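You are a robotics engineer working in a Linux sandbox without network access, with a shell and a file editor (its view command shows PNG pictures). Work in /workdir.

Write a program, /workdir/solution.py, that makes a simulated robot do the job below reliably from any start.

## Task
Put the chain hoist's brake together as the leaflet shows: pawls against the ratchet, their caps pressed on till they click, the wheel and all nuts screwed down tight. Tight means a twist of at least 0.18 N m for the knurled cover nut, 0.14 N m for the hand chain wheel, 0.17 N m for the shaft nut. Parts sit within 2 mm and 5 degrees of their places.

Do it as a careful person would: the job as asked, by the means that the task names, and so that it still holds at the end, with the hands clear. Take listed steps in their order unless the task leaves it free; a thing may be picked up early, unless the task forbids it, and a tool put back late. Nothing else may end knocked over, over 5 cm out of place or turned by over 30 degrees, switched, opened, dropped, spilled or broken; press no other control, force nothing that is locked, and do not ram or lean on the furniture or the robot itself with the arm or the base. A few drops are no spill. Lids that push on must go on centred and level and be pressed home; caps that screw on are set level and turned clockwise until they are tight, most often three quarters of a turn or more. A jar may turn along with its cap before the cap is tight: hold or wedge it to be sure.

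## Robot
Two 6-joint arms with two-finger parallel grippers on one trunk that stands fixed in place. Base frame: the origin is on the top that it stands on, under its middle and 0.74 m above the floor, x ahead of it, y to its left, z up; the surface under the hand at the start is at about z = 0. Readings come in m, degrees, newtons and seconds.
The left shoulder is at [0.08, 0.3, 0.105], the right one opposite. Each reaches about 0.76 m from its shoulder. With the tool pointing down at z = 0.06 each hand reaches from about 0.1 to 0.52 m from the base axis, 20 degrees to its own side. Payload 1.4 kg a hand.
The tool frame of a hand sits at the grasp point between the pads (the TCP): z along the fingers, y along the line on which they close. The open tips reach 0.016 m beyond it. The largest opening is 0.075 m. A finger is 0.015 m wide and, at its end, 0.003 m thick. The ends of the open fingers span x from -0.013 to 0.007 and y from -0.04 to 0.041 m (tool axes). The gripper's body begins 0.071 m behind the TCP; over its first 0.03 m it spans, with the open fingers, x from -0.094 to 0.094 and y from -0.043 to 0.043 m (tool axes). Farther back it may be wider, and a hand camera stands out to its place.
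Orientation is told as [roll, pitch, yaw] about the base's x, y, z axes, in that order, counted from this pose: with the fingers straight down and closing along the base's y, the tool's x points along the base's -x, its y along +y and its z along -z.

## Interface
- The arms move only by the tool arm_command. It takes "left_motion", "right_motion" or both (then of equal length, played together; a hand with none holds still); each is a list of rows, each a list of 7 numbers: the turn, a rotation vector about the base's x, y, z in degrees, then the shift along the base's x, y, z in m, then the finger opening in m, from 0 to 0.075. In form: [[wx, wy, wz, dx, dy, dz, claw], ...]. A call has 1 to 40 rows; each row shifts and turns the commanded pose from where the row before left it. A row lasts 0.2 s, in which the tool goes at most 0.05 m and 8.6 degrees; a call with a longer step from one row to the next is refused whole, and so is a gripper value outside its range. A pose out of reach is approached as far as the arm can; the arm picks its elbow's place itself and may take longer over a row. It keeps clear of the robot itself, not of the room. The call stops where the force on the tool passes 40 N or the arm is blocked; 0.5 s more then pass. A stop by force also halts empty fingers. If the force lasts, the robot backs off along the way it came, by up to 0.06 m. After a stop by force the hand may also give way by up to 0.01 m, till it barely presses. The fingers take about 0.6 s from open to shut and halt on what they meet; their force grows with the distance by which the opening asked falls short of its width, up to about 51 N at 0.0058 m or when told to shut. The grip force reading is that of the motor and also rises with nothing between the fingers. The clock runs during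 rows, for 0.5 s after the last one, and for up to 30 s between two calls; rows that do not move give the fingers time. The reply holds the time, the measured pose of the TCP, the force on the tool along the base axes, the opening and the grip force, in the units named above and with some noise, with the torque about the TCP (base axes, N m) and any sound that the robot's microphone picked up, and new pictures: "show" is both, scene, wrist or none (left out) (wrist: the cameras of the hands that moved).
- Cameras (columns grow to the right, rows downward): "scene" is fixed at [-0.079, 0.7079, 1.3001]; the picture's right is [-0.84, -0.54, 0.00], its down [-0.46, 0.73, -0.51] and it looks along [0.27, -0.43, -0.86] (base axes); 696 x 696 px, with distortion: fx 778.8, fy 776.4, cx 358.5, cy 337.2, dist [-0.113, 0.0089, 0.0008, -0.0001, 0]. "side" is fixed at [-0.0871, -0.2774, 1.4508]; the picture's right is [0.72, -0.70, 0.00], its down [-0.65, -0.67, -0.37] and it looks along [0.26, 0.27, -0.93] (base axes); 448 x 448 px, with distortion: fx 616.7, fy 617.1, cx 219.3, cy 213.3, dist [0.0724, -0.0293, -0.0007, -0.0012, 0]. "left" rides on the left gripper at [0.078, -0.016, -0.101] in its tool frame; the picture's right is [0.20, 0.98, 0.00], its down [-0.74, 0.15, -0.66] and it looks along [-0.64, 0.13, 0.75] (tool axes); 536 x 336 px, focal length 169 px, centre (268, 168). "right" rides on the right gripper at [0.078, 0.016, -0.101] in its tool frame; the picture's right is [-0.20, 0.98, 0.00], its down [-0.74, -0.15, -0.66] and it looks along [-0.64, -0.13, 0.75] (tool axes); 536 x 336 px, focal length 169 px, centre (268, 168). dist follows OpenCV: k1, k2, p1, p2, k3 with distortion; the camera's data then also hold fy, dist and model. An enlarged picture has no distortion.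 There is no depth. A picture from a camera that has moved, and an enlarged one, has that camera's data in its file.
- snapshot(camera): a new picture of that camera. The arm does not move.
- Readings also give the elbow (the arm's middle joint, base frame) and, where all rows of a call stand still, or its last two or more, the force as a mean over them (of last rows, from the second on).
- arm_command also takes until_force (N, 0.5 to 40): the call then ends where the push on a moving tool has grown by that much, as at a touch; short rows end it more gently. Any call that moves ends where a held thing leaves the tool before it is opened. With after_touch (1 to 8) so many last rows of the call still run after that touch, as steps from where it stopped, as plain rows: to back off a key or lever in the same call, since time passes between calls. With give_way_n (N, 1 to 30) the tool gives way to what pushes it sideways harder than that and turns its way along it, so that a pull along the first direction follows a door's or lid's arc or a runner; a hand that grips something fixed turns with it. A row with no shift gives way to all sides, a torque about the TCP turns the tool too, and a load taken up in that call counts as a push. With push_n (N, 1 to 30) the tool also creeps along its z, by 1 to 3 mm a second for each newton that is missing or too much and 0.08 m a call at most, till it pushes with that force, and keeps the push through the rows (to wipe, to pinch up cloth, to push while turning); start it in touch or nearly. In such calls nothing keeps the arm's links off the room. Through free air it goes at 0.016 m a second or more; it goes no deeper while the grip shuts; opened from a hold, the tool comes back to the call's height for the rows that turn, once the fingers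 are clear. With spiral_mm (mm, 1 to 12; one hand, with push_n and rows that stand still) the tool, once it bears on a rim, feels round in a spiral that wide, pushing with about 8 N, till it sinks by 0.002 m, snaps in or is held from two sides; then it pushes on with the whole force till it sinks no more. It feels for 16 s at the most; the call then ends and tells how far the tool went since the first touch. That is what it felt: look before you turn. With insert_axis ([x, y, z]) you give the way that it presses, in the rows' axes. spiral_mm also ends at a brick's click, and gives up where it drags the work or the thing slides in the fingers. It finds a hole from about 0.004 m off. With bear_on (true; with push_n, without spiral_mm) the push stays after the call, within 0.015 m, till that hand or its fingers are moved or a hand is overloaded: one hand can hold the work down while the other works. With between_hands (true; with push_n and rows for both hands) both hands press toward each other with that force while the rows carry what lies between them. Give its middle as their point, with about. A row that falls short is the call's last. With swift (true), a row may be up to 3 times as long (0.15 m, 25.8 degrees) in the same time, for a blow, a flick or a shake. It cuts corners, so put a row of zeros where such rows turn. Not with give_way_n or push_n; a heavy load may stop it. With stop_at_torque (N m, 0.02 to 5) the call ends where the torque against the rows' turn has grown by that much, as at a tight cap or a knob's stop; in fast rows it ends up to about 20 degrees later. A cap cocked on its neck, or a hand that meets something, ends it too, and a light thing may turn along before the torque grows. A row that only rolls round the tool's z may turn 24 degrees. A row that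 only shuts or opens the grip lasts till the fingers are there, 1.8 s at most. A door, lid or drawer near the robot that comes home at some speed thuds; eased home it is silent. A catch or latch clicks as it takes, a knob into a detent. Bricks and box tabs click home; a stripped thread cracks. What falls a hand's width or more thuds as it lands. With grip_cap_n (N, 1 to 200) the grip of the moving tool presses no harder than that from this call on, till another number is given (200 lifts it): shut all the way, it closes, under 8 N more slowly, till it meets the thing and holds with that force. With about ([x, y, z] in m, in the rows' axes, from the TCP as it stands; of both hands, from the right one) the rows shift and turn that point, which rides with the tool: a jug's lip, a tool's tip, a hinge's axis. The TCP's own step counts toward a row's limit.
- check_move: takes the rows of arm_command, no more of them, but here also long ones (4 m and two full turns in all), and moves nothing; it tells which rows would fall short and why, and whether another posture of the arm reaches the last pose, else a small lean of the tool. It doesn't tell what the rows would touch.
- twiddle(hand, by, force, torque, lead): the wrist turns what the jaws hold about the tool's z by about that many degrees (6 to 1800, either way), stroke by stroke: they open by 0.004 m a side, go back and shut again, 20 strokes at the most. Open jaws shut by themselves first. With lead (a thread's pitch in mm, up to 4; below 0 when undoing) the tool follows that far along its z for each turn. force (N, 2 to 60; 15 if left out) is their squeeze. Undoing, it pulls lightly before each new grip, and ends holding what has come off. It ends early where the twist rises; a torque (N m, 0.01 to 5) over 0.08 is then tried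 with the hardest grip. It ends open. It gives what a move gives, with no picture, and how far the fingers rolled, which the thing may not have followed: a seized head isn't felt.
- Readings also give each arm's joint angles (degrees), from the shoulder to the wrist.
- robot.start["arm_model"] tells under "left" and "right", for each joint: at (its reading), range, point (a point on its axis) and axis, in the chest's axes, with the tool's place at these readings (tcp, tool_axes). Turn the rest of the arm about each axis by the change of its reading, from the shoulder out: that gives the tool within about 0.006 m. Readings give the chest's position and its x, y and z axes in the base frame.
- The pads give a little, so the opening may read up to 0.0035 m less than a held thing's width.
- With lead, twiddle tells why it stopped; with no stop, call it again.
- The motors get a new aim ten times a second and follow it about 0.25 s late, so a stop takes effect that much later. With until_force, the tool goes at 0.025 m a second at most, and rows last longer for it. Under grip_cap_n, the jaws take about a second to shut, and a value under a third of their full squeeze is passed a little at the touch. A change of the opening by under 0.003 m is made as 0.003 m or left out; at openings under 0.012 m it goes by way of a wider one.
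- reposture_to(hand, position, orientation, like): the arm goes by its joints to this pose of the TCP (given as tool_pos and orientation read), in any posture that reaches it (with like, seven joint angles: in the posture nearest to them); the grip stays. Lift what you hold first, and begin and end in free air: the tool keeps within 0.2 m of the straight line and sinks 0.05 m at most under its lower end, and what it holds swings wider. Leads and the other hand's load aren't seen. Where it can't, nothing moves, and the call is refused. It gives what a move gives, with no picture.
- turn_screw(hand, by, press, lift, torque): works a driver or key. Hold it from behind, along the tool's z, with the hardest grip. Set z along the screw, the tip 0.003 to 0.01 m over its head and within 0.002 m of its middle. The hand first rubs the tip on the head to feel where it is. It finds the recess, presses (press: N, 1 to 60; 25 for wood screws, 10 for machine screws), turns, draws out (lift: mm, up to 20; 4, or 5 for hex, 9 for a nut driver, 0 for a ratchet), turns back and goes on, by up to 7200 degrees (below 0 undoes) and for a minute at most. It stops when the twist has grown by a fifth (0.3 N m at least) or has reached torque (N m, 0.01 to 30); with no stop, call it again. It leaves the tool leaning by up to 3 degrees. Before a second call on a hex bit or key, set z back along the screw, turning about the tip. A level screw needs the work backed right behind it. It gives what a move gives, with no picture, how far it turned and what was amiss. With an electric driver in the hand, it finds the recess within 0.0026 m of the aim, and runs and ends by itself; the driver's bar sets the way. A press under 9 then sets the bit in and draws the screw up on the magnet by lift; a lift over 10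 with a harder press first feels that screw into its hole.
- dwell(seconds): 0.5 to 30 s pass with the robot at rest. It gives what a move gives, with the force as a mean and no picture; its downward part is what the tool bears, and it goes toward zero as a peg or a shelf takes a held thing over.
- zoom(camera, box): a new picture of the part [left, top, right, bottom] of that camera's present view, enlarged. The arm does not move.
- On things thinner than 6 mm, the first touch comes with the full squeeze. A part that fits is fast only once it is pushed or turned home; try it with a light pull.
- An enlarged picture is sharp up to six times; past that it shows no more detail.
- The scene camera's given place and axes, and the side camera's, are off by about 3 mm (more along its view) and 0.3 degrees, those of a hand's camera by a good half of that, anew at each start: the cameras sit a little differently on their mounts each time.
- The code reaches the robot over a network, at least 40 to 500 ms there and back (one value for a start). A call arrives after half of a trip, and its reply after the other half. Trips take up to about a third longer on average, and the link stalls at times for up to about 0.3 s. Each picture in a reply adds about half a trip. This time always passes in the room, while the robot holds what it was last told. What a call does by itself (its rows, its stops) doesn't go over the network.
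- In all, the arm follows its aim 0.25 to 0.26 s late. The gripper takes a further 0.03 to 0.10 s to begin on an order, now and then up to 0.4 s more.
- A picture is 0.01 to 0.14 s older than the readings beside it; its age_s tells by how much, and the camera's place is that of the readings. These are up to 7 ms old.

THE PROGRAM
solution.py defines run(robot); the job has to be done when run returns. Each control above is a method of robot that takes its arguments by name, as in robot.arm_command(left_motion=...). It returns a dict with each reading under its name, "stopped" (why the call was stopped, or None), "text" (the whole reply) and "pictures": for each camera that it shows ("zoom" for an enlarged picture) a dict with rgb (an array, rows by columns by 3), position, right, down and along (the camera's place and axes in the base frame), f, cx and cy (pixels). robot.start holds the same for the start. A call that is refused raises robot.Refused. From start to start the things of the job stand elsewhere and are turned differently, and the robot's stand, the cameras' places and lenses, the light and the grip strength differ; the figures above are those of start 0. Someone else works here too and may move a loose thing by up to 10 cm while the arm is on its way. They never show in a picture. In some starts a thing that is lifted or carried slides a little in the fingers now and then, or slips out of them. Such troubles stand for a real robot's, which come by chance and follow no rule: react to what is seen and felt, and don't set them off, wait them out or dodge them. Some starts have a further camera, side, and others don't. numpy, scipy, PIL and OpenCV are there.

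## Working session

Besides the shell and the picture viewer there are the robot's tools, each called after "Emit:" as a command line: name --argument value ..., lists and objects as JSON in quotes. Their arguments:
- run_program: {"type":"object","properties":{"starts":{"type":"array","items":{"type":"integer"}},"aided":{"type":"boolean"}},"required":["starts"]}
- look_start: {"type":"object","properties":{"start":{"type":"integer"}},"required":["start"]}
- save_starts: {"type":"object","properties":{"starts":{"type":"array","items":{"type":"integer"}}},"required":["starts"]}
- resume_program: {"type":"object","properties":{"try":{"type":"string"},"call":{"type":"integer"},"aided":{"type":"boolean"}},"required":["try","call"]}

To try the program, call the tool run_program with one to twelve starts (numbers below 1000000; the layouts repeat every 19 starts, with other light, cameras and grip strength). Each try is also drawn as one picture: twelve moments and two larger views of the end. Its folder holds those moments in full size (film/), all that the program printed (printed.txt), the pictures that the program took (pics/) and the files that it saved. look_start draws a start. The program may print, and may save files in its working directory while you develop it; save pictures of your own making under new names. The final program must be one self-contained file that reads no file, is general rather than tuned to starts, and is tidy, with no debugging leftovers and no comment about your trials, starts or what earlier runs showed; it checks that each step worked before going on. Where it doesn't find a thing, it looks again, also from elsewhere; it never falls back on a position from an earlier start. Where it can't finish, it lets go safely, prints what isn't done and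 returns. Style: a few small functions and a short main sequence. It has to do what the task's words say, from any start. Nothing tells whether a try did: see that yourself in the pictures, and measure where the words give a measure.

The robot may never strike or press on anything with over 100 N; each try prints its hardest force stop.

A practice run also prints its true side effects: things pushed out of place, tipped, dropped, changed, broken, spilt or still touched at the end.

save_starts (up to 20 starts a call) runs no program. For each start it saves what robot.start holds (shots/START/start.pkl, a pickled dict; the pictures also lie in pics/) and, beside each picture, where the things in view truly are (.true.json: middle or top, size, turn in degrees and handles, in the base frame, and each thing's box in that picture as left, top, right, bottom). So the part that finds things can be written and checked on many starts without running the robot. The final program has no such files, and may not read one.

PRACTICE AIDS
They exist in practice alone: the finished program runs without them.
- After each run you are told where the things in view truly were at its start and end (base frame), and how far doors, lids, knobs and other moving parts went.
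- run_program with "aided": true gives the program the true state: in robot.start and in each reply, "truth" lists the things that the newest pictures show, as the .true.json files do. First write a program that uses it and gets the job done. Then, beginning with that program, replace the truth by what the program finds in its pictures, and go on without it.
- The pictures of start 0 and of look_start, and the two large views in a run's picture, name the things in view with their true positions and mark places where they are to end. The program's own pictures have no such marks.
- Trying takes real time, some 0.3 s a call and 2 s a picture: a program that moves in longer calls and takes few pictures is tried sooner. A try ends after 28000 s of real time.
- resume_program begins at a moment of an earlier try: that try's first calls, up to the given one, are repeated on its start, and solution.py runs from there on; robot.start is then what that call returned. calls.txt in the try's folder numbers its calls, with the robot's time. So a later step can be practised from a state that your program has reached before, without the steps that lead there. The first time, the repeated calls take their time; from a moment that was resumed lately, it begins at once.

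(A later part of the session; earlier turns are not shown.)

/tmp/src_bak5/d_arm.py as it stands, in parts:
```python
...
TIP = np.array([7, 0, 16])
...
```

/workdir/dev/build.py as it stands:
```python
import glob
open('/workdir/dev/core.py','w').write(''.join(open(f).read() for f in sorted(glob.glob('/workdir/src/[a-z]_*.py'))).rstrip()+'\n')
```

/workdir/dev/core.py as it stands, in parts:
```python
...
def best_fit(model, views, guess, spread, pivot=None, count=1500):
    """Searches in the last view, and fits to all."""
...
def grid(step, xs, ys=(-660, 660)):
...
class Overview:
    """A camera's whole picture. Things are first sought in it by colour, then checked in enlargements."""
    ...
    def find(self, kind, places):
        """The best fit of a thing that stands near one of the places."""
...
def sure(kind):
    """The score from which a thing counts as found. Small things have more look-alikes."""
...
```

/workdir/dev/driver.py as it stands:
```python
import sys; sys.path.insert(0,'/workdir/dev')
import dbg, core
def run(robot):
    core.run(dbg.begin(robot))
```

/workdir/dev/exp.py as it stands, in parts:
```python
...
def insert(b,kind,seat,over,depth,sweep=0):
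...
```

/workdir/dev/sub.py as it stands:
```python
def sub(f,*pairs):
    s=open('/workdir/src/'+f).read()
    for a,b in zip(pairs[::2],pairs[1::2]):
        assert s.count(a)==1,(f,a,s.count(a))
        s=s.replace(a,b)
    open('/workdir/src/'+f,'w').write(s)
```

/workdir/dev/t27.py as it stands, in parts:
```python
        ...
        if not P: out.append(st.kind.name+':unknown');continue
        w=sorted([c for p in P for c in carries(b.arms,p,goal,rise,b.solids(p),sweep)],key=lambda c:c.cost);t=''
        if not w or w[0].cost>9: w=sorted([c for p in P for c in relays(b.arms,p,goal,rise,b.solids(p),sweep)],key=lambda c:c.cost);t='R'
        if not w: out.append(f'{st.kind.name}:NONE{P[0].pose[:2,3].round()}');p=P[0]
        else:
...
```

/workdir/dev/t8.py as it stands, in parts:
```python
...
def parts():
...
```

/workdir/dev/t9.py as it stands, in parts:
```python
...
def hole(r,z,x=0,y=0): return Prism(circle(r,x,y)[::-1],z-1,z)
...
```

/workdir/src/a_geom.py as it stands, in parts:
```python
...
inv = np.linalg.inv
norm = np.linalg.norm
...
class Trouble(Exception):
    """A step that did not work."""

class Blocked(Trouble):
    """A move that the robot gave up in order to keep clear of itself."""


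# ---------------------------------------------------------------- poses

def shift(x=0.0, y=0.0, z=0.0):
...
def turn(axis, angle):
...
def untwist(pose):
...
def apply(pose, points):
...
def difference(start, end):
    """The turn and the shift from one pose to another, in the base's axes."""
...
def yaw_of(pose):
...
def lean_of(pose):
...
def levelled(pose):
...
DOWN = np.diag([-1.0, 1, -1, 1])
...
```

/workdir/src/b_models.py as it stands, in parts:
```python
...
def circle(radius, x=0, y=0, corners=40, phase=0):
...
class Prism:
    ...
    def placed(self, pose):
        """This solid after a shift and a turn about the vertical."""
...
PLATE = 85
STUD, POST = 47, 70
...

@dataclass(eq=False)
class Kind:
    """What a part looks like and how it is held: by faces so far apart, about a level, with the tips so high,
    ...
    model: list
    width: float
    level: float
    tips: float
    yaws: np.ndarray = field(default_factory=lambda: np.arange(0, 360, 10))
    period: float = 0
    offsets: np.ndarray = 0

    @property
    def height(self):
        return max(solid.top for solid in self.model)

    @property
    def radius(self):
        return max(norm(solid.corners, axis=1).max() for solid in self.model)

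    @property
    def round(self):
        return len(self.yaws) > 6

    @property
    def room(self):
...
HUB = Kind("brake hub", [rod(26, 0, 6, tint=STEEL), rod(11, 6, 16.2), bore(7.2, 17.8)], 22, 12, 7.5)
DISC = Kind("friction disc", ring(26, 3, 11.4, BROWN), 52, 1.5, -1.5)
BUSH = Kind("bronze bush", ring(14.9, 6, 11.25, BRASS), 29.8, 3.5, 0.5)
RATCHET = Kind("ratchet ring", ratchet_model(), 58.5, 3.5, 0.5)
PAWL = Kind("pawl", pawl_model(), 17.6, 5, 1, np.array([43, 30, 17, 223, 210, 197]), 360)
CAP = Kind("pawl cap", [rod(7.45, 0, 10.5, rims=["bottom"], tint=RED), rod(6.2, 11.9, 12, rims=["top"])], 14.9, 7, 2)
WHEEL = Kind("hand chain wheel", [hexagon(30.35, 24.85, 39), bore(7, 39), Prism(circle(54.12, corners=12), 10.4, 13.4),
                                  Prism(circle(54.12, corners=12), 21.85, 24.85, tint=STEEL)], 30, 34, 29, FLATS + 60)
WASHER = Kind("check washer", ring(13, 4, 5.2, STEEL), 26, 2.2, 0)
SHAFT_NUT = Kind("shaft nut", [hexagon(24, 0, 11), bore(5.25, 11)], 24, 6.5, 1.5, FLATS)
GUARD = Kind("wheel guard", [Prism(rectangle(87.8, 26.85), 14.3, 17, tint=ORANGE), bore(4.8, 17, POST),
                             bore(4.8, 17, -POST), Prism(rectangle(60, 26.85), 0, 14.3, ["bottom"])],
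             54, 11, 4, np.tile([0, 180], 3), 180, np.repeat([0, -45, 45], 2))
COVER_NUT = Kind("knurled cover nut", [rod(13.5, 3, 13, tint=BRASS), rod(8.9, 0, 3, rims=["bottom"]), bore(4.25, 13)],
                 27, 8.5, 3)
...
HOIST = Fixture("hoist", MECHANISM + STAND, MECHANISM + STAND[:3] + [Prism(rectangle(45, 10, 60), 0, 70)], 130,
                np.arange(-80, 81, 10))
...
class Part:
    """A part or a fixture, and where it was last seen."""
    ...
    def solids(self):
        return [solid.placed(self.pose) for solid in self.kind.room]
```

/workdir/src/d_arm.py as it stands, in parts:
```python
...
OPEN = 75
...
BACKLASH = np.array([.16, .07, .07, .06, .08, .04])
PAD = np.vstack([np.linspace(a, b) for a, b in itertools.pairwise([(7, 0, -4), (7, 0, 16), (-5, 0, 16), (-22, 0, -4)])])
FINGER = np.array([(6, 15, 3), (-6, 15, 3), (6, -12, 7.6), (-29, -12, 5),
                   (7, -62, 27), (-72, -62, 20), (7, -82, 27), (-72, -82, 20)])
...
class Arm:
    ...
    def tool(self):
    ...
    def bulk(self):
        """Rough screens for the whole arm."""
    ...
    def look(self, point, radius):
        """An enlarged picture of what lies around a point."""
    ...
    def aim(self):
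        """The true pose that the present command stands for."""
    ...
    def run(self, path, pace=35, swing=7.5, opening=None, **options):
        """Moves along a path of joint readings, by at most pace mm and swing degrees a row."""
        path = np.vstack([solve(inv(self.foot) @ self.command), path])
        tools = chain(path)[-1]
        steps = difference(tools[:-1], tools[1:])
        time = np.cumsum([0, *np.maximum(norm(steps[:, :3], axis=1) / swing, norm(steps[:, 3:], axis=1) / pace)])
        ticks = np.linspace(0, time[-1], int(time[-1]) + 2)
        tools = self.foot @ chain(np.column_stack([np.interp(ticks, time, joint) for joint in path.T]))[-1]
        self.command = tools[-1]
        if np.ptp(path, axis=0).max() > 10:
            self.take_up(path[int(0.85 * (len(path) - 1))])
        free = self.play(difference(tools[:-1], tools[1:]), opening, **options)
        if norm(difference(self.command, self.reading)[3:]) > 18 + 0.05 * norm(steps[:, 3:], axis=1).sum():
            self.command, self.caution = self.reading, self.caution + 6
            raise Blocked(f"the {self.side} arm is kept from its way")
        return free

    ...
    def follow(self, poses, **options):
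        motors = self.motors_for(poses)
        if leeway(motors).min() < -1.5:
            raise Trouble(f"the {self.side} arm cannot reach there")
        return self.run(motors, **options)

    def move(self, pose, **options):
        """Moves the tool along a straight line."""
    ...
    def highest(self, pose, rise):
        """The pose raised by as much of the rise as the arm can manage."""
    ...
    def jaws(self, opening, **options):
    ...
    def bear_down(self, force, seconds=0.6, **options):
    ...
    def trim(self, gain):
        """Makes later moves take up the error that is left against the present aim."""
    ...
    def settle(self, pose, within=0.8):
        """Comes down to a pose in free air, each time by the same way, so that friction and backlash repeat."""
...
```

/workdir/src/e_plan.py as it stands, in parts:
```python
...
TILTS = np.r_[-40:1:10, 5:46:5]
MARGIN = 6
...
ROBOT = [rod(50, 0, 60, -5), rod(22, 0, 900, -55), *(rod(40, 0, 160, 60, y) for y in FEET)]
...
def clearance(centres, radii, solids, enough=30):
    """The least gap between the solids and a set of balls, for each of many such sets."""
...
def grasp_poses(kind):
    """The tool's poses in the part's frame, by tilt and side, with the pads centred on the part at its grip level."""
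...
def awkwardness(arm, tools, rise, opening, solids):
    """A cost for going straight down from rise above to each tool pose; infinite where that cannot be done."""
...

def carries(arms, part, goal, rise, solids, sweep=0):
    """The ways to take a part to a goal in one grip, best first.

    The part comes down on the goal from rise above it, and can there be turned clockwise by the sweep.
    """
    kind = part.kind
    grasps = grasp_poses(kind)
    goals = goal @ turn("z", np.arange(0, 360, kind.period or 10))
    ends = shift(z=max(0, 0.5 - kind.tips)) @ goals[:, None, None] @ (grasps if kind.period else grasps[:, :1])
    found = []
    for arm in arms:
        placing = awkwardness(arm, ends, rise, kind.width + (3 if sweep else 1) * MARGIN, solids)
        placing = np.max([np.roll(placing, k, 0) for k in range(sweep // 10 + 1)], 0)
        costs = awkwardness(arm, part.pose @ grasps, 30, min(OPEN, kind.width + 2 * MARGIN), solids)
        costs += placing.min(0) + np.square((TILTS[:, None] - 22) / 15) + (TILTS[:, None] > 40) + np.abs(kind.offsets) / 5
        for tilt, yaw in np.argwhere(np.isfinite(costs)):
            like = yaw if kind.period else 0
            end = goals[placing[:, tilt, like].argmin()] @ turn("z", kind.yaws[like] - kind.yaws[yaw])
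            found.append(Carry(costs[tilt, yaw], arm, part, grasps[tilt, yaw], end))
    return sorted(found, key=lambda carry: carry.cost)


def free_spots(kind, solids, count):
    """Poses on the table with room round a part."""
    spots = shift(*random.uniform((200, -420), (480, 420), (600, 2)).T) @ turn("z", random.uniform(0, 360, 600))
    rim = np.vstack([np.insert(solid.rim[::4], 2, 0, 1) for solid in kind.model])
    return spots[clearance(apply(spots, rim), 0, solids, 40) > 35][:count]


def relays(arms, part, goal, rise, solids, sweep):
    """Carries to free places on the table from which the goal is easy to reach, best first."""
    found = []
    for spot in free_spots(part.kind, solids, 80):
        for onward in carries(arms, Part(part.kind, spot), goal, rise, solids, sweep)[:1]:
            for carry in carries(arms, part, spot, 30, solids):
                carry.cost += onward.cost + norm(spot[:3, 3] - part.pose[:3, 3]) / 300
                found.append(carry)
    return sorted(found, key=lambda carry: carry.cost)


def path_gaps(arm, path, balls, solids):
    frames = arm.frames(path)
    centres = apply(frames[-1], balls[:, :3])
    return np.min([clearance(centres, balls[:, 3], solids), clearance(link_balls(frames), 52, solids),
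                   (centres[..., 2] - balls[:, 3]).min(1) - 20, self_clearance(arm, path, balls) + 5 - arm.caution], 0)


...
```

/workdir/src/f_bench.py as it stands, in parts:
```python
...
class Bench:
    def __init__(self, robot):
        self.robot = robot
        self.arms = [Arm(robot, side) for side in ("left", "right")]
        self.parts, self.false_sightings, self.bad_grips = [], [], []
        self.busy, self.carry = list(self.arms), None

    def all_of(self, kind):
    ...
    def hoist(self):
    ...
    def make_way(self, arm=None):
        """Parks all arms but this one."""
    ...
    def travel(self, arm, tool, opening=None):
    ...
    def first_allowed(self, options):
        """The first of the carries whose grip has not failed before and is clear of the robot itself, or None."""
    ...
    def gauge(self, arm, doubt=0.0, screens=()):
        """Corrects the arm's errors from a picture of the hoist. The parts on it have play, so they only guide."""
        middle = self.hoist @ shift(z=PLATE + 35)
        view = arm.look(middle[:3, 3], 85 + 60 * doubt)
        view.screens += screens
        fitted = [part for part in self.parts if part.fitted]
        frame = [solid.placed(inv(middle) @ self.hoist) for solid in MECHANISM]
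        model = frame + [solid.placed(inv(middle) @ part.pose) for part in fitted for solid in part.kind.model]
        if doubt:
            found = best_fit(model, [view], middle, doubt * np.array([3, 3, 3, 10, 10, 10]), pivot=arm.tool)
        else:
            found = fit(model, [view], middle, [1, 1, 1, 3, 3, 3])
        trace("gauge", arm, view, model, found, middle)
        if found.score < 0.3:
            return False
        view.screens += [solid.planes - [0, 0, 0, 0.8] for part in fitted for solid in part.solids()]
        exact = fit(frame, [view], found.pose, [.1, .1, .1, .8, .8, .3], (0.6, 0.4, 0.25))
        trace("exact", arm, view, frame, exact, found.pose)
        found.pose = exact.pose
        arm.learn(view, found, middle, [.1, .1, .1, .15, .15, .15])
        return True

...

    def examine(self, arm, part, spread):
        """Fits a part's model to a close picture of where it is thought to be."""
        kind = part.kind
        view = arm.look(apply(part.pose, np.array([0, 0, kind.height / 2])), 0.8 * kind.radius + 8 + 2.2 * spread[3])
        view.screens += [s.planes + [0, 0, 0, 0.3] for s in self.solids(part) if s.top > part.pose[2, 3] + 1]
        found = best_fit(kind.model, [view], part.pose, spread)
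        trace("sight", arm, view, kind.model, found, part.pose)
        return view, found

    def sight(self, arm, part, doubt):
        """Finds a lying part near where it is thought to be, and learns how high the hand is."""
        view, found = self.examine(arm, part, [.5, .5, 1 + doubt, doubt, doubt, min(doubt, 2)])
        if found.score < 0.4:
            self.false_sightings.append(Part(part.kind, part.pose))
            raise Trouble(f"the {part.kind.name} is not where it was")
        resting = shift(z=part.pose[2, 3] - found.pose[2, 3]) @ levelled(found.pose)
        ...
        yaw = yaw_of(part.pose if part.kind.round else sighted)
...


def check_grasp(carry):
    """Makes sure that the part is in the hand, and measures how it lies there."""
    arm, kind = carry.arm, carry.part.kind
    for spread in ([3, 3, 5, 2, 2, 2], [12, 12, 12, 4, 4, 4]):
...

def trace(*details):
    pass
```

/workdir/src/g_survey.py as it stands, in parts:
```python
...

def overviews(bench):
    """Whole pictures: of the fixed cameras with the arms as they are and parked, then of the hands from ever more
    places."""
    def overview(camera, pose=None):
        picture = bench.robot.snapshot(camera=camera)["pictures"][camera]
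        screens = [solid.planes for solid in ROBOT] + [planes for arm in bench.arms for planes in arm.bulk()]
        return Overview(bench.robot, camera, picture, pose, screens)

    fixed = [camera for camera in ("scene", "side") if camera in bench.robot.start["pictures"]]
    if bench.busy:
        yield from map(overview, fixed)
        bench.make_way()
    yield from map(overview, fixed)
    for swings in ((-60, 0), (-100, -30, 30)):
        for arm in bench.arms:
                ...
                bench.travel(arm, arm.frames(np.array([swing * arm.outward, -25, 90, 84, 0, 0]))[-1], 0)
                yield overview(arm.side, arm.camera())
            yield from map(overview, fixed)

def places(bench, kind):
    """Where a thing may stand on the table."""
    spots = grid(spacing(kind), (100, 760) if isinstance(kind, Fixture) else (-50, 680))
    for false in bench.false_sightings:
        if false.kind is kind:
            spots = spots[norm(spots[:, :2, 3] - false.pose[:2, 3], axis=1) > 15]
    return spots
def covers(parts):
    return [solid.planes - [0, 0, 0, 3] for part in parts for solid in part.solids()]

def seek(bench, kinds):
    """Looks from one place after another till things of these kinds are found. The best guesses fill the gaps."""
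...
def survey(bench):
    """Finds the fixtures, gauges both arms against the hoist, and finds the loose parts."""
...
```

```bash
cd /workdir; python3 - <<'E'
import sys;sys.path.insert(0,'dev')
from sub import sub
sub('a_geom.py','''

class Blocked(Trouble):
    """A move that the robot gave up in order to keep clear of itself."""
''','')
sub('d_arm.py','raise Blocked(','raise Trouble(',
"PAD = np.vstack([np.linspace(a, b) for a, b in itertools.pairwise([(7, 0, -4), (7, 0, 16), (-5, 0, 16), (-22, 0, -4)])])\n",
"TIP = np.array([7, 0, 16])\nPAD = np.vstack([np.linspace((7, 0, -4), TIP), np.linspace(TIP, (-5, 0, 16)), np.linspace((-5, 0, 16), (-22, 0, -4))])\n")
sub('b_models.py','14.9, 7, 2)','14.9, 8, 3)',
'''        return [solid.placed(self.pose) for solid in self.kind.room]
''','''        return [solid.placed(self.pose) for solid in self.kind.room]

    def screens(self, margin):
        return [solid.planes - [0, 0, 0, margin] for solid in self.solids()]
''',
'''    @property
    def turns(self):''','''    @property
    def footprint(self):
        return np.vstack([np.insert(solid.rim[::4], 2, 0, 1) for solid in self.model])

    @property
    def turns(self):''')
sub('e_plan.py',
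'''@dataclass
class Carry:''','''def picking(arm, kind, pose, solids):
    """The cost of each grasp of a lying part."""
    costs = awkwardness(arm, pose @ grasp_poses(kind), 30, min(OPEN, kind.width + 2 * MARGIN), solids)
    return costs + np.square((TILTS[:, None] - 22) / 15) + (TILTS[:, None] > 40) + np.abs(kind.offsets) / 5


@dataclass
class Carry:''',
'''        costs = awkwardness(arm, part.pose @ grasps, 30, min(OPEN, kind.width + 2 * MARGIN), solids)
        costs += placing.min(0) + np.square((TILTS[:, None] - 22) / 15) + (TILTS[:, None] > 40) + np.abs(kind.offsets) / 5
''','''        costs = picking(arm, kind, part.pose, solids) + placing.min(0)
''',
'''    @property
    def held(self):''','''    @property
    def yaw(self):
        return yaw_of(inv(self.goal) @ self.pose)

    @property
    def held(self):''',
'''    rim = np.vstack([np.insert(solid.rim[::4], 2, 0, 1) for solid in kind.model])
    return spots[clearance(apply(spots, rim), 0, solids, 40) > 35][:count]''','''    return spots[clearance(apply(spots, kind.footprint), 0, solids, 40) > 35][:count]''',
'''def path_gaps(''','''def drags(arms, part, solids):
    """Ways to draw a part over the table to where it can be gripped, best first. The fingertips stand on its top."""
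    kind, found = part.kind, []
    hands = turn("z", np.arange(0, 360, 15)[:, None]) @ turn("y", -TILTS[TILTS > 0]) @ DOWN @ shift(*-TIP)
    tools = shift(*part.pose[:2, 3], part.pose[2, 3] + kind.height) @ hands.reshape(-1, 4, 4)
    for way in np.vstack([circle(length, corners=16) for length in (50, 90)]):
        poses = shift(*np.linspace(way / 4, way, 4).T) @ part.pose
        if clearance(apply(poses, kind.footprint), 0, solids).min() > 8:
            onward = min(picking(arm, kind, poses[-1], solids).min() for arm in arms)
            for arm in arms:
                costs = onward + sum(awkwardness(arm, t, 30, 0, solids) for t in (tools, shift(*way) @ tools))
                found.append(Carry(costs.min(), arm, part, inv(part.pose) @ tools[costs.argmin()], poses[-1]))
    return sorted((carry for carry in found if np.isfinite(carry.cost)), key=lambda carry: carry.cost)


def path_gaps(''')
sub('f_bench.py',
"self.parts, self.false_sightings, self.bad_grips = [], [], []","self.parts, self.false_sightings, self.bad_grips, self.cameras = [], [], [], {}",
"view.screens += [solid.planes - [0, 0, 0, 0.8] for part in fitted for solid in part.solids()]","view.screens += [planes for part in fitted for planes in part.screens(0.8)]",
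'''    def examine(self, arm, part, spread):
        """Fits a part's model to a close picture of where it is thought to be."""
        kind = part.kind
        view = arm.look(apply(part.pose, np.array([0, 0, kind.height / 2])), 0.8 * kind.radius + 8 + 2.2 * spread[3])
        view.screens += [s.planes + [0, 0, 0, 0.3] for s in self.solids(part) if s.top > part.pose[2, 3] + 1]
        found = best_fit(kind.model, [view], part.pose, spread)
        trace("sight", arm, view, kind.model, found, part.pose)
        return view, found
''','''    def examine(self, arm, part, guess, spread):
        """Fits a part's model to a close picture of where it is thought to be."""
        kind = part.kind
        view = arm.look(apply(guess, np.array([0, 0, kind.height / 2])), 0.8 * kind.radius + 6 + 2.2 * max(spread[3:]))
        view.screens += [s.planes + [0, 0, 0, 0.3] for s in self.solids(part) if s.top > guess[2, 3] + 1]
        found = best_fit(kind.model, [view], guess, spread)
        trace("held" if arm.opening == 0 else "sight", arm, view, kind.model, found, guess)
        return view, found
''',
"self.examine(arm, part, [.5, .5, 1 + doubt","self.examine(arm, part, part.pose, [.5, .5, 1 + doubt")
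s=open('src/f_bench.py').read()
a,b=s.index('\n\ndef check_grasp'),s.index('\n\ndef trace')
s=s[:a]+'''
    def check_grasp(self, carry):
        """Makes sure that the part is in the hand, and measures how it lies there."""
        kind = carry.part.kind
        if not carry.held:
            raise Trouble(f"the {kind.name} is not in the hand")
        for spread in ([3, 3, 5, 2, 2, 2], [12, 12, 12, 4, 4, 4]):
            found = self.examine(carry.arm, carry.part, carry.pose, spread)[1]
            if found.score > 0.4:
                pose = found.pose @ turn("z", yaw_of(inv(found.pose) @ carry.pose) if kind.round else 0)
                carry.grasp = inv(pose) @ carry.arm.tool
                return
        raise Trouble(f"the {kind.name} lies askew in the hand")

    def find_on_pin(self, carry, height, spread):
        """Looks for a part that has been let go over its seat. Gives its pose counted from there, or None."""
        part, goal = carry.part, carry.goal
        self.gauge(carry.arm, screens=part.screens(1))
        guess = goal @ shift(z=height) @ turn("z", yaw_of(inv(goal) @ part.pose))
        found = self.examine(carry.arm, part, guess, spread)[1]
        offset = inv(goal) @ found.pose
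        trace(f"SEAT {found.score:.2f} {untwist(offset)}")
        if found.score < 0.4 or offset[2, 3] < -1.8 or norm(offset[:2, 3]) > 6:
            return None
        part.pose = goal @ shift(z=max(0, offset[2, 3])) @ turn("z", yaw_of(offset))
        return offset
'''+s[b:]
open('src/f_bench.py','w').write(s)
sub('g_survey.py',
'''def overviews(bench):
    """Whole pictures: of the fixed cameras with the arms as they are and parked, then of the hands from ever more
    places."""
    def overview(camera, pose=None):
        picture = bench.robot.snapshot(camera=camera)["pictures"][camera]
        screens = [solid.planes for solid in ROBOT] + [planes for arm in bench.arms for planes in arm.bulk()]
        return Overview(bench.robot, camera, picture, pose, screens)

    fixed = [camera for camera in ("scene", "side") if camera in bench.robot.start["pictures"]]
    if bench.busy:
        yield from map(overview, fixed)
        bench.make_way()
    yield from map(overview, fixed)
''','''def overview_from(bench, camera, pose):
    picture = bench.robot.snapshot(camera=camera)["pictures"][camera]
    screens = [solid.planes for solid in ROBOT] + [planes for arm in bench.arms for planes in arm.bulk()]
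    return Overview(bench.robot, camera, picture, pose, screens)


def fixed_overviews(bench):
    """Whole pictures of the fixed cameras, whose places are corrected by where they see the hoist."""
    for camera in ("scene", "side"):
        if camera in bench.robot.start["pictures"]:
            overview = overview_from(bench, camera, bench.cameras.get(camera))
            if camera not in bench.cameras and bench.all_of(HOIST):
                found, view = overview.find(HOIST, bench.hoist @ grid(10, (-20, 21), (-20, 21))), overview.view
                if found.score > sure(HOIST):
                    view.pose = bench.cameras[camera] = shift(*(bench.hoist - found.pose)[:3, 3]) @ view.pose
            yield overview


def overviews(bench):
    """Whole pictures: of the fixed cameras with the arms as they are and parked, then of the hands from ever more
    places."""
    if bench.busy:
        yield from fixed_overviews(bench)
        bench.make_way()
    yield from fixed_overviews(bench)
''',
'''                yield overview(arm.side, arm.camera())
            yield from map(overview, fixed)''','''                yield overview_from(bench, arm.side, arm.camera())
            yield from fixed_overviews(bench)''',
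'''    for false in bench.false_sightings:
        if false.kind is kind:
            spots = spots[norm(spots[:, :2, 3] - false.pose[:2, 3], axis=1) > 15]''','''    for other in bench.false_sightings + bench.all_of(kind):
        if other.kind is kind:
            spots = spots[norm(spots[:, :2, 3] - other.pose[:2, 3], axis=1) > 16]''',
"return [solid.planes - [0, 0, 0, 3] for part in parts for solid in part.solids()]","return [planes for part in parts for planes in part.screens(3)]")
E
cat > src/h_skills.py <<'E'
# ---------------------------------------------------------------- handling

SWEEP = 120


def grip(bench, carry, on_pin=False):
    """Closes the hand on a part that lies about or sits on its pin."""
    def locate(doubt):
        if on_pin:
            bench.gauge(arm, screens=part.screens(1))
        else:
            bench.sight(arm, part, doubt)

    arm, part, kind = carry.arm, carry.part, carry.part.kind
    bench.carry = carry
    bench.bad_grips.append((arm, part.pose @ carry.grasp))
    bench.travel(arm, arm.highest(part.pose @ carry.grasp, 50), kind.width + 30)
    locate(7)
    above = shift(z=kind.height - kind.tips + 4)
    arm.move(arm.highest(above @ part.pose @ carry.grasp, 8), opening=kind.width + 2 * MARGIN)
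    arm.settle(above @ part.pose @ carry.grasp, 2)
    locate(1.5)
    arm.settle(above @ part.pose @ carry.grasp, 1.2)
    arm.move(part.pose @ carry.grasp, pace=4)
    arm.jaws(0)
    carry.grasp = inv(part.pose) @ arm.tool
    carry.grasp = carry.grasp @ shift(y=inv(carry.grasp)[1, 3])
    trace("grip", arm)


def take(bench, carry):
    grip(bench, carry)
    carry.arm.move(carry.arm.highest(carry.arm.aim(), 30), pace=12)
    bench.check_grasp(carry)
    bench.bad_grips.clear()


def release(carry):
    """Takes the strain off the arm, so that it does not spring, and opens the hand a little."""
    arm = carry.arm
    if carry.held:
        arm.move(carry.tool(max(carry.height, -0.5), carry.yaw), pace=4)
    if arm.opening == 0:
        carry.part.pose = levelled(carry.pose)
    arm.jaws(max(arm.width, carry.part.kind.width + MARGIN))


def let_go(carry):
    release(carry)
    carry.arm.move(carry.arm.highest(carry.arm.tool, 40), pace=15)


def creep(carry, floor, free=np.inf):
    """Goes down with a light push till the part bears or is at the floor. Above free, it is kept centred."""
    arm, height = carry.arm, carry.height
    while carry.held:
        wanted = max(height - (10 if height > free + 10 else 3.5), floor - 2)
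        if height > free:
            arm.trim(0.4)
            arm.move(carry.tool(wanted), pace=4)
        else:
            arm.move(shift(z=wanted - (inv(carry.goal) @ arm.aim() @ inv(carry.grasp))[2, 3]) @ arm.aim(), pace=1.8)
        trace(f"creep {(inv(carry.goal) @ carry.pose)[:3, 3]} {arm.reply[arm.side + '_contact_force']}")
        if carry.height > height - 1 or wanted <= floor - 2:
            return carry.height
        height = carry.height
    raise Trouble(f"the {carry.part.kind.name} came out of the hand")


def put_down(bench, carry):
    """Sets a held part on the table."""
    bench.travel(carry.arm, carry.arm.highest(carry.tool(0), 25))
    bench.check_grasp(carry)
    creep(carry, -8, 6)
    let_go(carry)
    carry.part.pose[2, 3] = 0
    bench.carry = None


def drag(bench, carry):
    """Draws a part over the table with the shut fingertips."""
    arm, part, way = carry.arm, carry.part, shift(*(carry.goal - carry.part.pose)[:2, 3])
    bench.carry = carry
    bench.travel(arm, arm.highest(part.pose @ carry.grasp, 40), OPEN)
    bench.sight(arm, part, 7)
    arm.jaws(0)
    arm.settle(shift(z=4) @ part.pose @ carry.grasp, 2)
    arm.bear_down(6, 1.6)
    arm.move(way @ arm.aim(), pace=6, push_n=6, insert_axis=[0, 0, -1])
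    arm.move(arm.highest(arm.tool, 40), pace=15)
    part.pose = way @ part.pose
    trace("dragged", arm)
    arm.jaws(OPEN)
    bench.sight(arm, part, 15)
    bench.carry = None


def fetch(bench, step):
    """Brings a part for a step to above its seat, by way of the table where one grip will not do."""
    def best(planner, *details, limit=np.inf):
        ways = [way for part in bench.all_of(step.kind) for way in planner(bench.arms, part, bench.solids(part), *details)]
        return bench.first_allowed(sorted((way for way in ways if way.cost < limit), key=lambda way: way.cost))

    for _ in range(4):
        if carry := best(carries, step.goal(bench), step.rise, step.sweep, limit=9):
            trace(f"FETCH {step.kind.name} {carry.arm.side} {carry.cost:.1f} tilt {180 - lean_of(carry.grasp):.0f}")
            take(bench, carry)
            bench.travel(carry.arm, carry.arm.highest(carry.tool(step.clear), 11))
            return carry
        if carry := best(relays, step.goal(bench), step.rise, step.sweep):
            trace(f"RELAY {step.kind.name} {carry.arm.side} {carry.cost:.1f} {carry.goal[:2, 3]}")
            take(bench, carry)
            put_down(bench, carry)
        elif carry := best(drags):
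            trace(f"DRAG {step.kind.name} {carry.arm.side} {carry.cost:.1f} {carry.goal[:2, 3]}")
            drag(bench, carry)
        else:
            break
    bench.bad_grips.clear()
    raise Trouble(f"there is no way to grip the {step.kind.name}")


def grip_on_pin(bench, step, part):
    """Takes hold again of a part that is on its pin."""
    for _ in range(2):
        ways = carries(bench.arms, part, bench.solids(part), step.goal(bench), step.rise, step.sweep)
        if carry := bench.first_allowed(way for way in ways if abs(yaw_of(inv(way.goal) @ part.pose)) < 60):
            trace(f"REGRIP {step.kind.name} {carry.arm.side} {carry.cost:.1f} tilt {180 - lean_of(carry.grasp):.0f}")
            grip(bench, carry, on_pin=True)
            bench.check_grasp(carry)
            return carry
        bench.bad_grips.clear()
    raise Trouble(f"there is no way to grip the {step.kind.name} on its pin")


def regrip(carry, height, yaw):
    """Opens the hand and closes it again at another height and turn."""
    arm = carry.arm
    arm.jaws(carry.part.kind.width + 14)
    arm.follow(carry.tool(height, np.linspace(carry.yaw, yaw, 13)[1:]))
    if norm(difference(arm.aim(), arm.tool)[3:]) > 1.5:
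        arm.trim(0.8)
        arm.move(carry.tool(height, yaw))
    arm.jaws(0)
    if not carry.held:
        raise Trouble(f"the {carry.part.kind.name} is not between the fingers")


def align(bench, carry, height, bias):
    """Centres the held part over its seat by pictures. Its distance from the camera is the least sure, and is
    taken as greater by the bias."""
    arm = carry.arm
    bench.check_grasp(carry)
    ray = apply(inv(carry.pose), arm.camera()[:3, 3])[:2]
    carry.grasp = shift(*bias * ray / norm(ray)) @ carry.grasp
    for _ in range(4):
        arm.settle(carry.tool(height), 1)
        before = carry.pose
        bench.gauge(arm, screens=Part(carry.part.kind, levelled(before)).screens(1))
        if norm(difference(before, carry.pose)[3:]) < 0.6:
            break
    trace(f"aligned {untwist(inv(carry.goal) @ carry.pose)}", arm)


def let_slide(bench, carry, step):
    """Loosens the grip on a part that binds on its pin, so that it finds its own way down, and takes it again."""
    height = carry.height
    release(carry)
    for guess in (step.rest, height):
        offset = bench.find_on_pin(carry, guess, [2, 2, 12, .5, .5, 3])
        if offset is not None:
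            regrip(carry, offset[2, 3], yaw_of(offset))
            return
    raise Trouble(f"the {step.kind.name} binds on its pin")


def lower(bench, carry, step, bias=0):
    """Lowers a part over its pin as far as it slides. Where it bears on a rim, the hand feels round for the hole."""
    arm = carry.arm
    for width in (3.5, 4.5, 3, 6):
        if carry.height > step.clear:
            align(bench, carry, step.clear + 3, bias)
        for _ in range(4):
            if creep(carry, step.rest, step.free) < step.rest + 2:
                return
            if carry.height < step.guided:
                let_slide(bench, carry, step)
            else:
                arm.bear_down(8, spiral_mm=width)
            trace(f"spiral {untwist(inv(carry.goal) @ carry.pose)}", arm)
            if carry.height < step.rest + 2:
                return
            if not arm.reply["stopped"]:
                break
        withdraw(carry, step)
    raise Trouble(f"the {step.kind.name} does not go over its pin")


def withdraw(carry, step):
    """Lifts the part off its pin."""
    arm = carry.arm
    arm.move(carry.tool(carry.height + 1, carry.yaw), pace=4)
    arm.move(arm.highest(arm.aim(), step.clear + 10 - carry.height), pace=8)
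    arm.command = arm.reading


# ---------------------------------------------------------------- the ways of fitting a part

def slide_on(bench, carry, step):
    lower(bench, carry, step)
    let_go(carry)


def engage_pawl(bench, carry, step):
    """Puts a pawl on clear of the teeth and swings it against them."""
    lower(bench, carry, step)
    arm = carry.arm
    arm.move(carry.tool(-0.5, carry.yaw), pace=4)
    bench.check_grasp(carry)
    for _ in range(3):
        if abs(step.swing - carry.yaw) > 0.4:
            arm.move(arm.aim() @ inv(carry.grasp) @ turn("z", step.swing - carry.yaw) @ carry.grasp, swing=2)
    trace(f"swung {untwist(inv(carry.goal) @ carry.pose)}")
    let_go(carry)


def press_cap(bench, carry, step):
    """Sets a cap on its stud and presses it ever harder till it clicks."""
    arm = carry.arm
    if carry.height > step.clear:
        arm.heard = ""
    lower(bench, carry, step)
    for force in (12, 20, 30, 30):
        if carry.held and not arm.clicked:
            arm.bear_down(force, 1.6)
            trace(f"pressed {force} {untwist(inv(carry.goal) @ carry.pose)} {arm.heard}", arm)
    bench.check_grasp(carry)
    let_go(carry)
    if not arm.clicked:
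        raise Trouble("the pawl cap does not click")


def stroke(carry, height, pitch, start, torque, swing):
    """Turns the part clockwise along its thread, and tells whether it ran free."""
    yaws = np.linspace(start, -SWEEP, 13)[1:]
    free = carry.arm.follow(carry.tool(height + pitch * (yaws - start) / 360, yaws), stop_at_torque=torque, swing=swing)
    trace(f"stroke {free} {untwist(inv(carry.goal) @ carry.pose)} {carry.arm.reply[carry.arm.side + '_torque']}", carry.arm)
    return free


def is_caught(carry):
    """Tries with a light pull whether the part is on its thread."""
    arm, before, start = carry.arm, carry.height, carry.arm.tool
    arm.move(shift(z=7) @ start, pace=2)
    trace(f"pulled {before:.1f} {carry.height - before:.1f} {arm.reply[arm.side + '_contact_force']}", arm)
    caught = carry.height < before + 3.2 and carry.held
    if caught:
        arm.move(start)
    return caught


def start_thread(bench, carry, step):
    """Sets a part on its thread and turns it till it has caught."""
    if carry.height < step.rest + 2 and is_caught(carry):
        return
    for bias in (0, 0, 1, -1, 2, -2):
        if carry.height < step.clear + 5:
            withdraw(carry, step)
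        carry.arm.follow(carry.tool(carry.height, np.linspace(carry.yaw, 0, 9)))
        lower(bench, carry, step, bias)
        stroke(carry, min(carry.height, step.rest) - 1.5, step.pitch, carry.yaw, 0.3, 5)
        if is_caught(carry):
            return
    withdraw(carry, step)
    raise Trouble(f"the {step.kind.name} does not catch on its thread")


def screw_on(bench, carry, step):
    """Screws a part down, stroke by stroke, till it has twice withstood more than the twist that is asked for."""
    height = min(carry.height, step.rest - step.pitch * SWEEP / 360)
    start_thread(bench, carry, step)
    free = True
    for _ in range(32):
        start = min(0, (carry.yaw - 10) % 60 - 50)
        regrip(carry, height, start)
        stopped, free = not free, stroke(carry, height, step.pitch, start, *((0.25, 6) if free else (0.35, 1.5)))
        if stopped and not free and carry.yaw > start - 15:
            let_go(carry)
            return
        height = max(0, height + step.pitch * (carry.yaw - start) / 360)
    raise Trouble(f"the {step.kind.name} does not get tight")


E
cat > src/i_main.py <<'E'
# ---------------------------------------------------------------- the job

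@dataclass(eq=False)
class Step:
    """A part's seat on the plate, and heights above that seat: of its pin's tip, of where it comes to rest before
    it is pressed or screwed, down to which it hangs free round the pin, and from which it slides on by itself.
    A pawl is put on short by its swing."""
    kind: Kind
    skill: callable
    seat: np.ndarray
    clear: float
    rest: float = 0
    free: float = np.inf
    guided: float = 0
    pitch: float = 0
    swing: float = 0

    @property
    def rise(self):
        return self.clear + 11

    @property
    def sweep(self):
        return SWEEP if self.pitch else 0

    def goal(self, bench):
        return bench.hoist @ shift(z=PLATE) @ self.seat


BRAKE = [Step(HUB, slide_on, shift(), 72),
         Step(DISC, slide_on, shift(z=6), 66, free=15),
         Step(BUSH, slide_on, shift(z=9), 63, free=12),
         Step(RATCHET, slide_on, shift(z=9), 63, free=10),
         Step(DISC, slide_on, shift(z=15), 57, free=6)]
PAWLS = [Step(PAWL, engage_pawl, turn("z", side) @ shift(STUD, 0, 8) @ turn("z", 86), 15.5, swing=5.5)
         for side in (0, 180)]
CAPS = [Step(CAP, press_cap, shift(side * STUD, 0, 16), 7.5, rest=2) for side in (1, -1)]
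DRIVE = [Step(WHEEL, screw_on, shift(z=19), 53, rest=12, guided=45, pitch=4),
         Step(WASHER, slide_on, shift(z=59), 13),
         Step(SHAFT_NUT, screw_on, shift(z=63), 9, rest=8.5, pitch=1.4),
         Step(GUARD, slide_on, shift(z=62) @ turn("z", 90), 11),
         *(Step(COVER_NUT, screw_on, shift(0, side * POST, 79), 8, rest=8, pitch=1.3) for side in (1, -1))]
STEPS = BRAKE + PAWLS + CAPS + DRIVE


def check_seat(bench, carry, step):
    """Makes sure that a part that has been let go sits in its place."""
    offset = bench.find_on_pin(carry, 0, [5, 5, 5, .5, .5, .7] if step.swing else [1, 1, 8, .5, .5, 2])
    if offset is None or offset[2, 3] > 1.9 or (step.swing and abs(yaw_of(offset) - step.swing + 0.3) > 2.5):
        raise Trouble(f"the {step.kind.name} does not sit right")
    carry.part.pose = carry.goal @ turn("z", yaw_of(offset))
    carry.part.fitted, bench.carry = True, None
    trace("DONE", None, None, bench, step)


def hover(bench, carry):
    bench.travel(carry.arm, carry.arm.highest(carry.tool(0), 45), carry.part.kind.width + 30)


def set_aside(bench, carry):
    """Puts a held part on the nearest free place on the table."""
    arm, kind, solids = carry.arm, carry.part.kind, bench.solids(carry.part)
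    spots = free_spots(kind, solids, 400)
    costs = awkwardness(arm, shift(z=3) @ spots @ carry.grasp, 30, kind.width + MARGIN, solids)
    carry.goal = spots[np.argmin(costs + norm(spots[:, :3, 3] - carry.pose[:3, 3], axis=1) / 100)]
    put_down(bench, carry)


def empty_hand(bench, step):
    """Leaves a held part on its pin if it is on it, else on the table."""
    carry = bench.carry
    on_pin = norm(carry.pose[:2, 3] - step.goal(bench)[:2, 3]) < 12 and carry.height < step.clear - 1
    if carry.held and not on_pin:
        set_aside(bench, carry)
    else:
        let_go(carry)


def recover(bench, step):
    """Finds the part again after a mishap, and gives it if it is on its pin."""
    if bench.carry:
        empty_hand(bench, step)
    carry = bench.carry
    if carry is None:
        return None
    if carry.goal[2, 3] > 0 and norm(carry.part.pose[:2, 3] - carry.goal[:2, 3]) < 45:
        hover(bench, carry)
        for height, doubt in ((step.rest, 2), (step.clear / 2, step.clear / 3)):
            if bench.find_on_pin(carry, height, [4, 4, 20, 1.5, 1.5, doubt]) is not None:
                return carry.part
    bench.carry = None
    bench.parts.remove(carry.part)
    seek(bench, [step.kind])
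    return None


def do(bench, step):
    """Fits one part, and tries again after a mishap."""
    for _ in range(8):
        try:
            on_pin = recover(bench, step)
            if not bench.all_of(step.kind):
                bench.false_sightings.clear()
                seek(bench, [step.kind])
            if not bench.all_of(step.kind):
                break
            carry = grip_on_pin(bench, step, on_pin) if on_pin else fetch(bench, step)
            step.skill(bench, carry, step)
            check_seat(bench, carry, step)
            return carry
        except Trouble as trouble:
            trace(f"TROUBLE {trouble}", None, None, bench, step)
            print(f"Mishap: {trouble}.")
    raise Trouble(f"the {step.kind.name} could not be fitted")


def check_again(bench, carry, step):
    """Puts a fitted part right if later work has moved it."""
    carry.part.fitted, bench.carry = False, carry
    try:
        hover(bench, carry)
        check_seat(bench, carry, step)
    except Trouble as trouble:
        trace(f"TROUBLE {trouble}", None, None, bench, step)
        do(bench, step)


def clear_hands(bench, step):
    try:
        if bench.carry:
            empty_hand(bench, step)
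        bench.make_way()
    except (Trouble, bench.robot.Refused) as trouble:
        print(f"The hands are not clear: {trouble}.")


def run(robot):
    bench, done, step = Bench(robot), {}, STEPS[0]
    try:
        survey(bench)
        for step in STEPS:
            done[step] = do(bench, step)
            if step is CAPS[-1]:
                for step in PAWLS:
                    check_again(bench, done[step], step)
    except (Trouble, robot.Refused) as trouble:
        left = [other.kind.name for other in STEPS if other is step or other not in done]
        print(f"Stopped: {trouble}. Not done: {', '.join(left)}.")
    clear_hands(bench, step)
E
python3 - <<'E'
import sys;sys.path.insert(0,'/workdir/dev')
from sub import sub
sub('e_plan.py',
"def carries(arms, part, goal, rise, solids, sweep=0):","def carries(arms, part, solids, goal, rise=30, sweep=0):",
"def relays(arms, part, goal, rise, solids, sweep):","def relays(arms, part, solids, goal, rise, sweep):",
"carries(arms, Part(part.kind, spot), goal, rise, solids, sweep)","carries(arms, Part(part.kind, spot), solids, goal, rise, sweep)",
"carries(arms, part, spot, 30, solids)","carries(arms, part, solids, spot)")
s=open('/workdir/dev/t27.py').read()
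s=s.replace("(b.arms,p,goal,rise,b.solids(p),sweep)","(b.arms,p,b.solids(p),goal,rise,sweep)").replace("        if not w: out","        if not w: w=drags(b.arms,P[0],b.solids(P[0]));t='D'+(str((w[0].goal-P[0].pose)[:2,3]) if w else '')\n        if not w: out")
open('/workdir/dev/t27.py','w').write(s)
E
python3 dev/build.py; cd dev; OMP_NUM_THREADS=1 python3 t27.py 1 2
```

```text
1 pawl:R4.8/r15 wheel:6.7/l40 guard:D[-90.   0.]3.1/r45 nut:5.7/l40 nut:6.7/l40
2 pawl:R5.3/r25 wheel:6.7/l40 guard:D[-46.19  19.13]4.8/r45 nut:5.7/l40 nut:6.1/l40
```

```bash
cd /workdir; python3 - <<'E'
import sys;sys.path.insert(0,'/workdir/dev')
from sub import sub
sub('h_skills.py',
"if abs(yaw_of(inv(way.goal) @ part.pose)) < 60):","if step.swing or abs(yaw_of(inv(way.goal) @ part.pose)) < 30):",
'''carry.arm.highest(carry.tool(0), 25))
    bench.check_grasp(carry)
''','''carry.arm.highest(carry.tool(0), 25))
''',
'''    arm.move(part.pose @ carry.grasp, pace=4)
    arm.jaws(0)
''','''    arm.move(part.pose @ carry.grasp, pace=4)
    shut(carry)
''',
'''        arm.move(carry.tool(height, yaw))
    arm.jaws(0)
    if not carry.held:
        raise Trouble(f"the {carry.part.kind.name} is not between the fingers")
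''','''        arm.move(carry.tool(height, yaw))
    shut(carry)
''',
'''def grip(bench''','''def shut(carry):
    carry.arm.jaws(0)
    if not carry.held:
        raise Trouble(f"the {carry.part.kind.name} is not between the fingers")


def grip(bench''',
'''    bench.check_grasp(carry)
    let_go(carry)
    if not arm.clicked''','''    arm.move(carry.tool(max(carry.height, -2), carry.yaw), pace=4)
    bench.check_grasp(carry)
    let_go(carry)
    if not arm.clicked''')
sub('f_bench.py',
'''        self.gauge(carry.arm, screens=part.screens(1))
        guess = goal @ shift(z=height) @ turn("z", yaw_of(inv(goal) @ part.pose))
        found = self.examine(carry.arm, part, guess, spread)[1]''','''        part.pose = goal @ shift(z=height) @ turn("z", yaw_of(inv(goal) @ part.pose))
        self.gauge(carry.arm, screens=part.screens(1))
        found = self.examine(carry.arm, part, part.pose, spread)[1]''')
E
python3 dev/build.py; cp dev/driver.py solution.py
cat > dev/rep.py <<'E'
import sys,glob,re
for d in sorted(glob.glob(f'/workdir/runs/{sys.argv[1]}_start*'),key=lambda d:int(d.split('start')[-1])):
    L=open(d+'/dev.txt').read().splitlines();c=lambda w:sum(w in l for l in L)
    P=open(d+'/printed.txt').read().strip().splitlines()
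    print(d.split('_')[-1],'L',int(d.split('start')[-1])%19,'done',c(' DONE '),'relay',c(' RELAY '),'drag',c(' DRAG '),'spiral',c(' spiral '),'calls',L[-1].split()[0],[p for p in P if not p.startswith('Mishap')][-1:] or '')
    T=[re.sub(r' \[.*','',l) for l in L if ' TROUBLE ' in l]
    for t in T[:int(sys.argv[2]) if len(sys.argv)>2 else 5]: print('     ',t[:150].replace('TROUBLE ',''))
E
```

```text
(no output)
```

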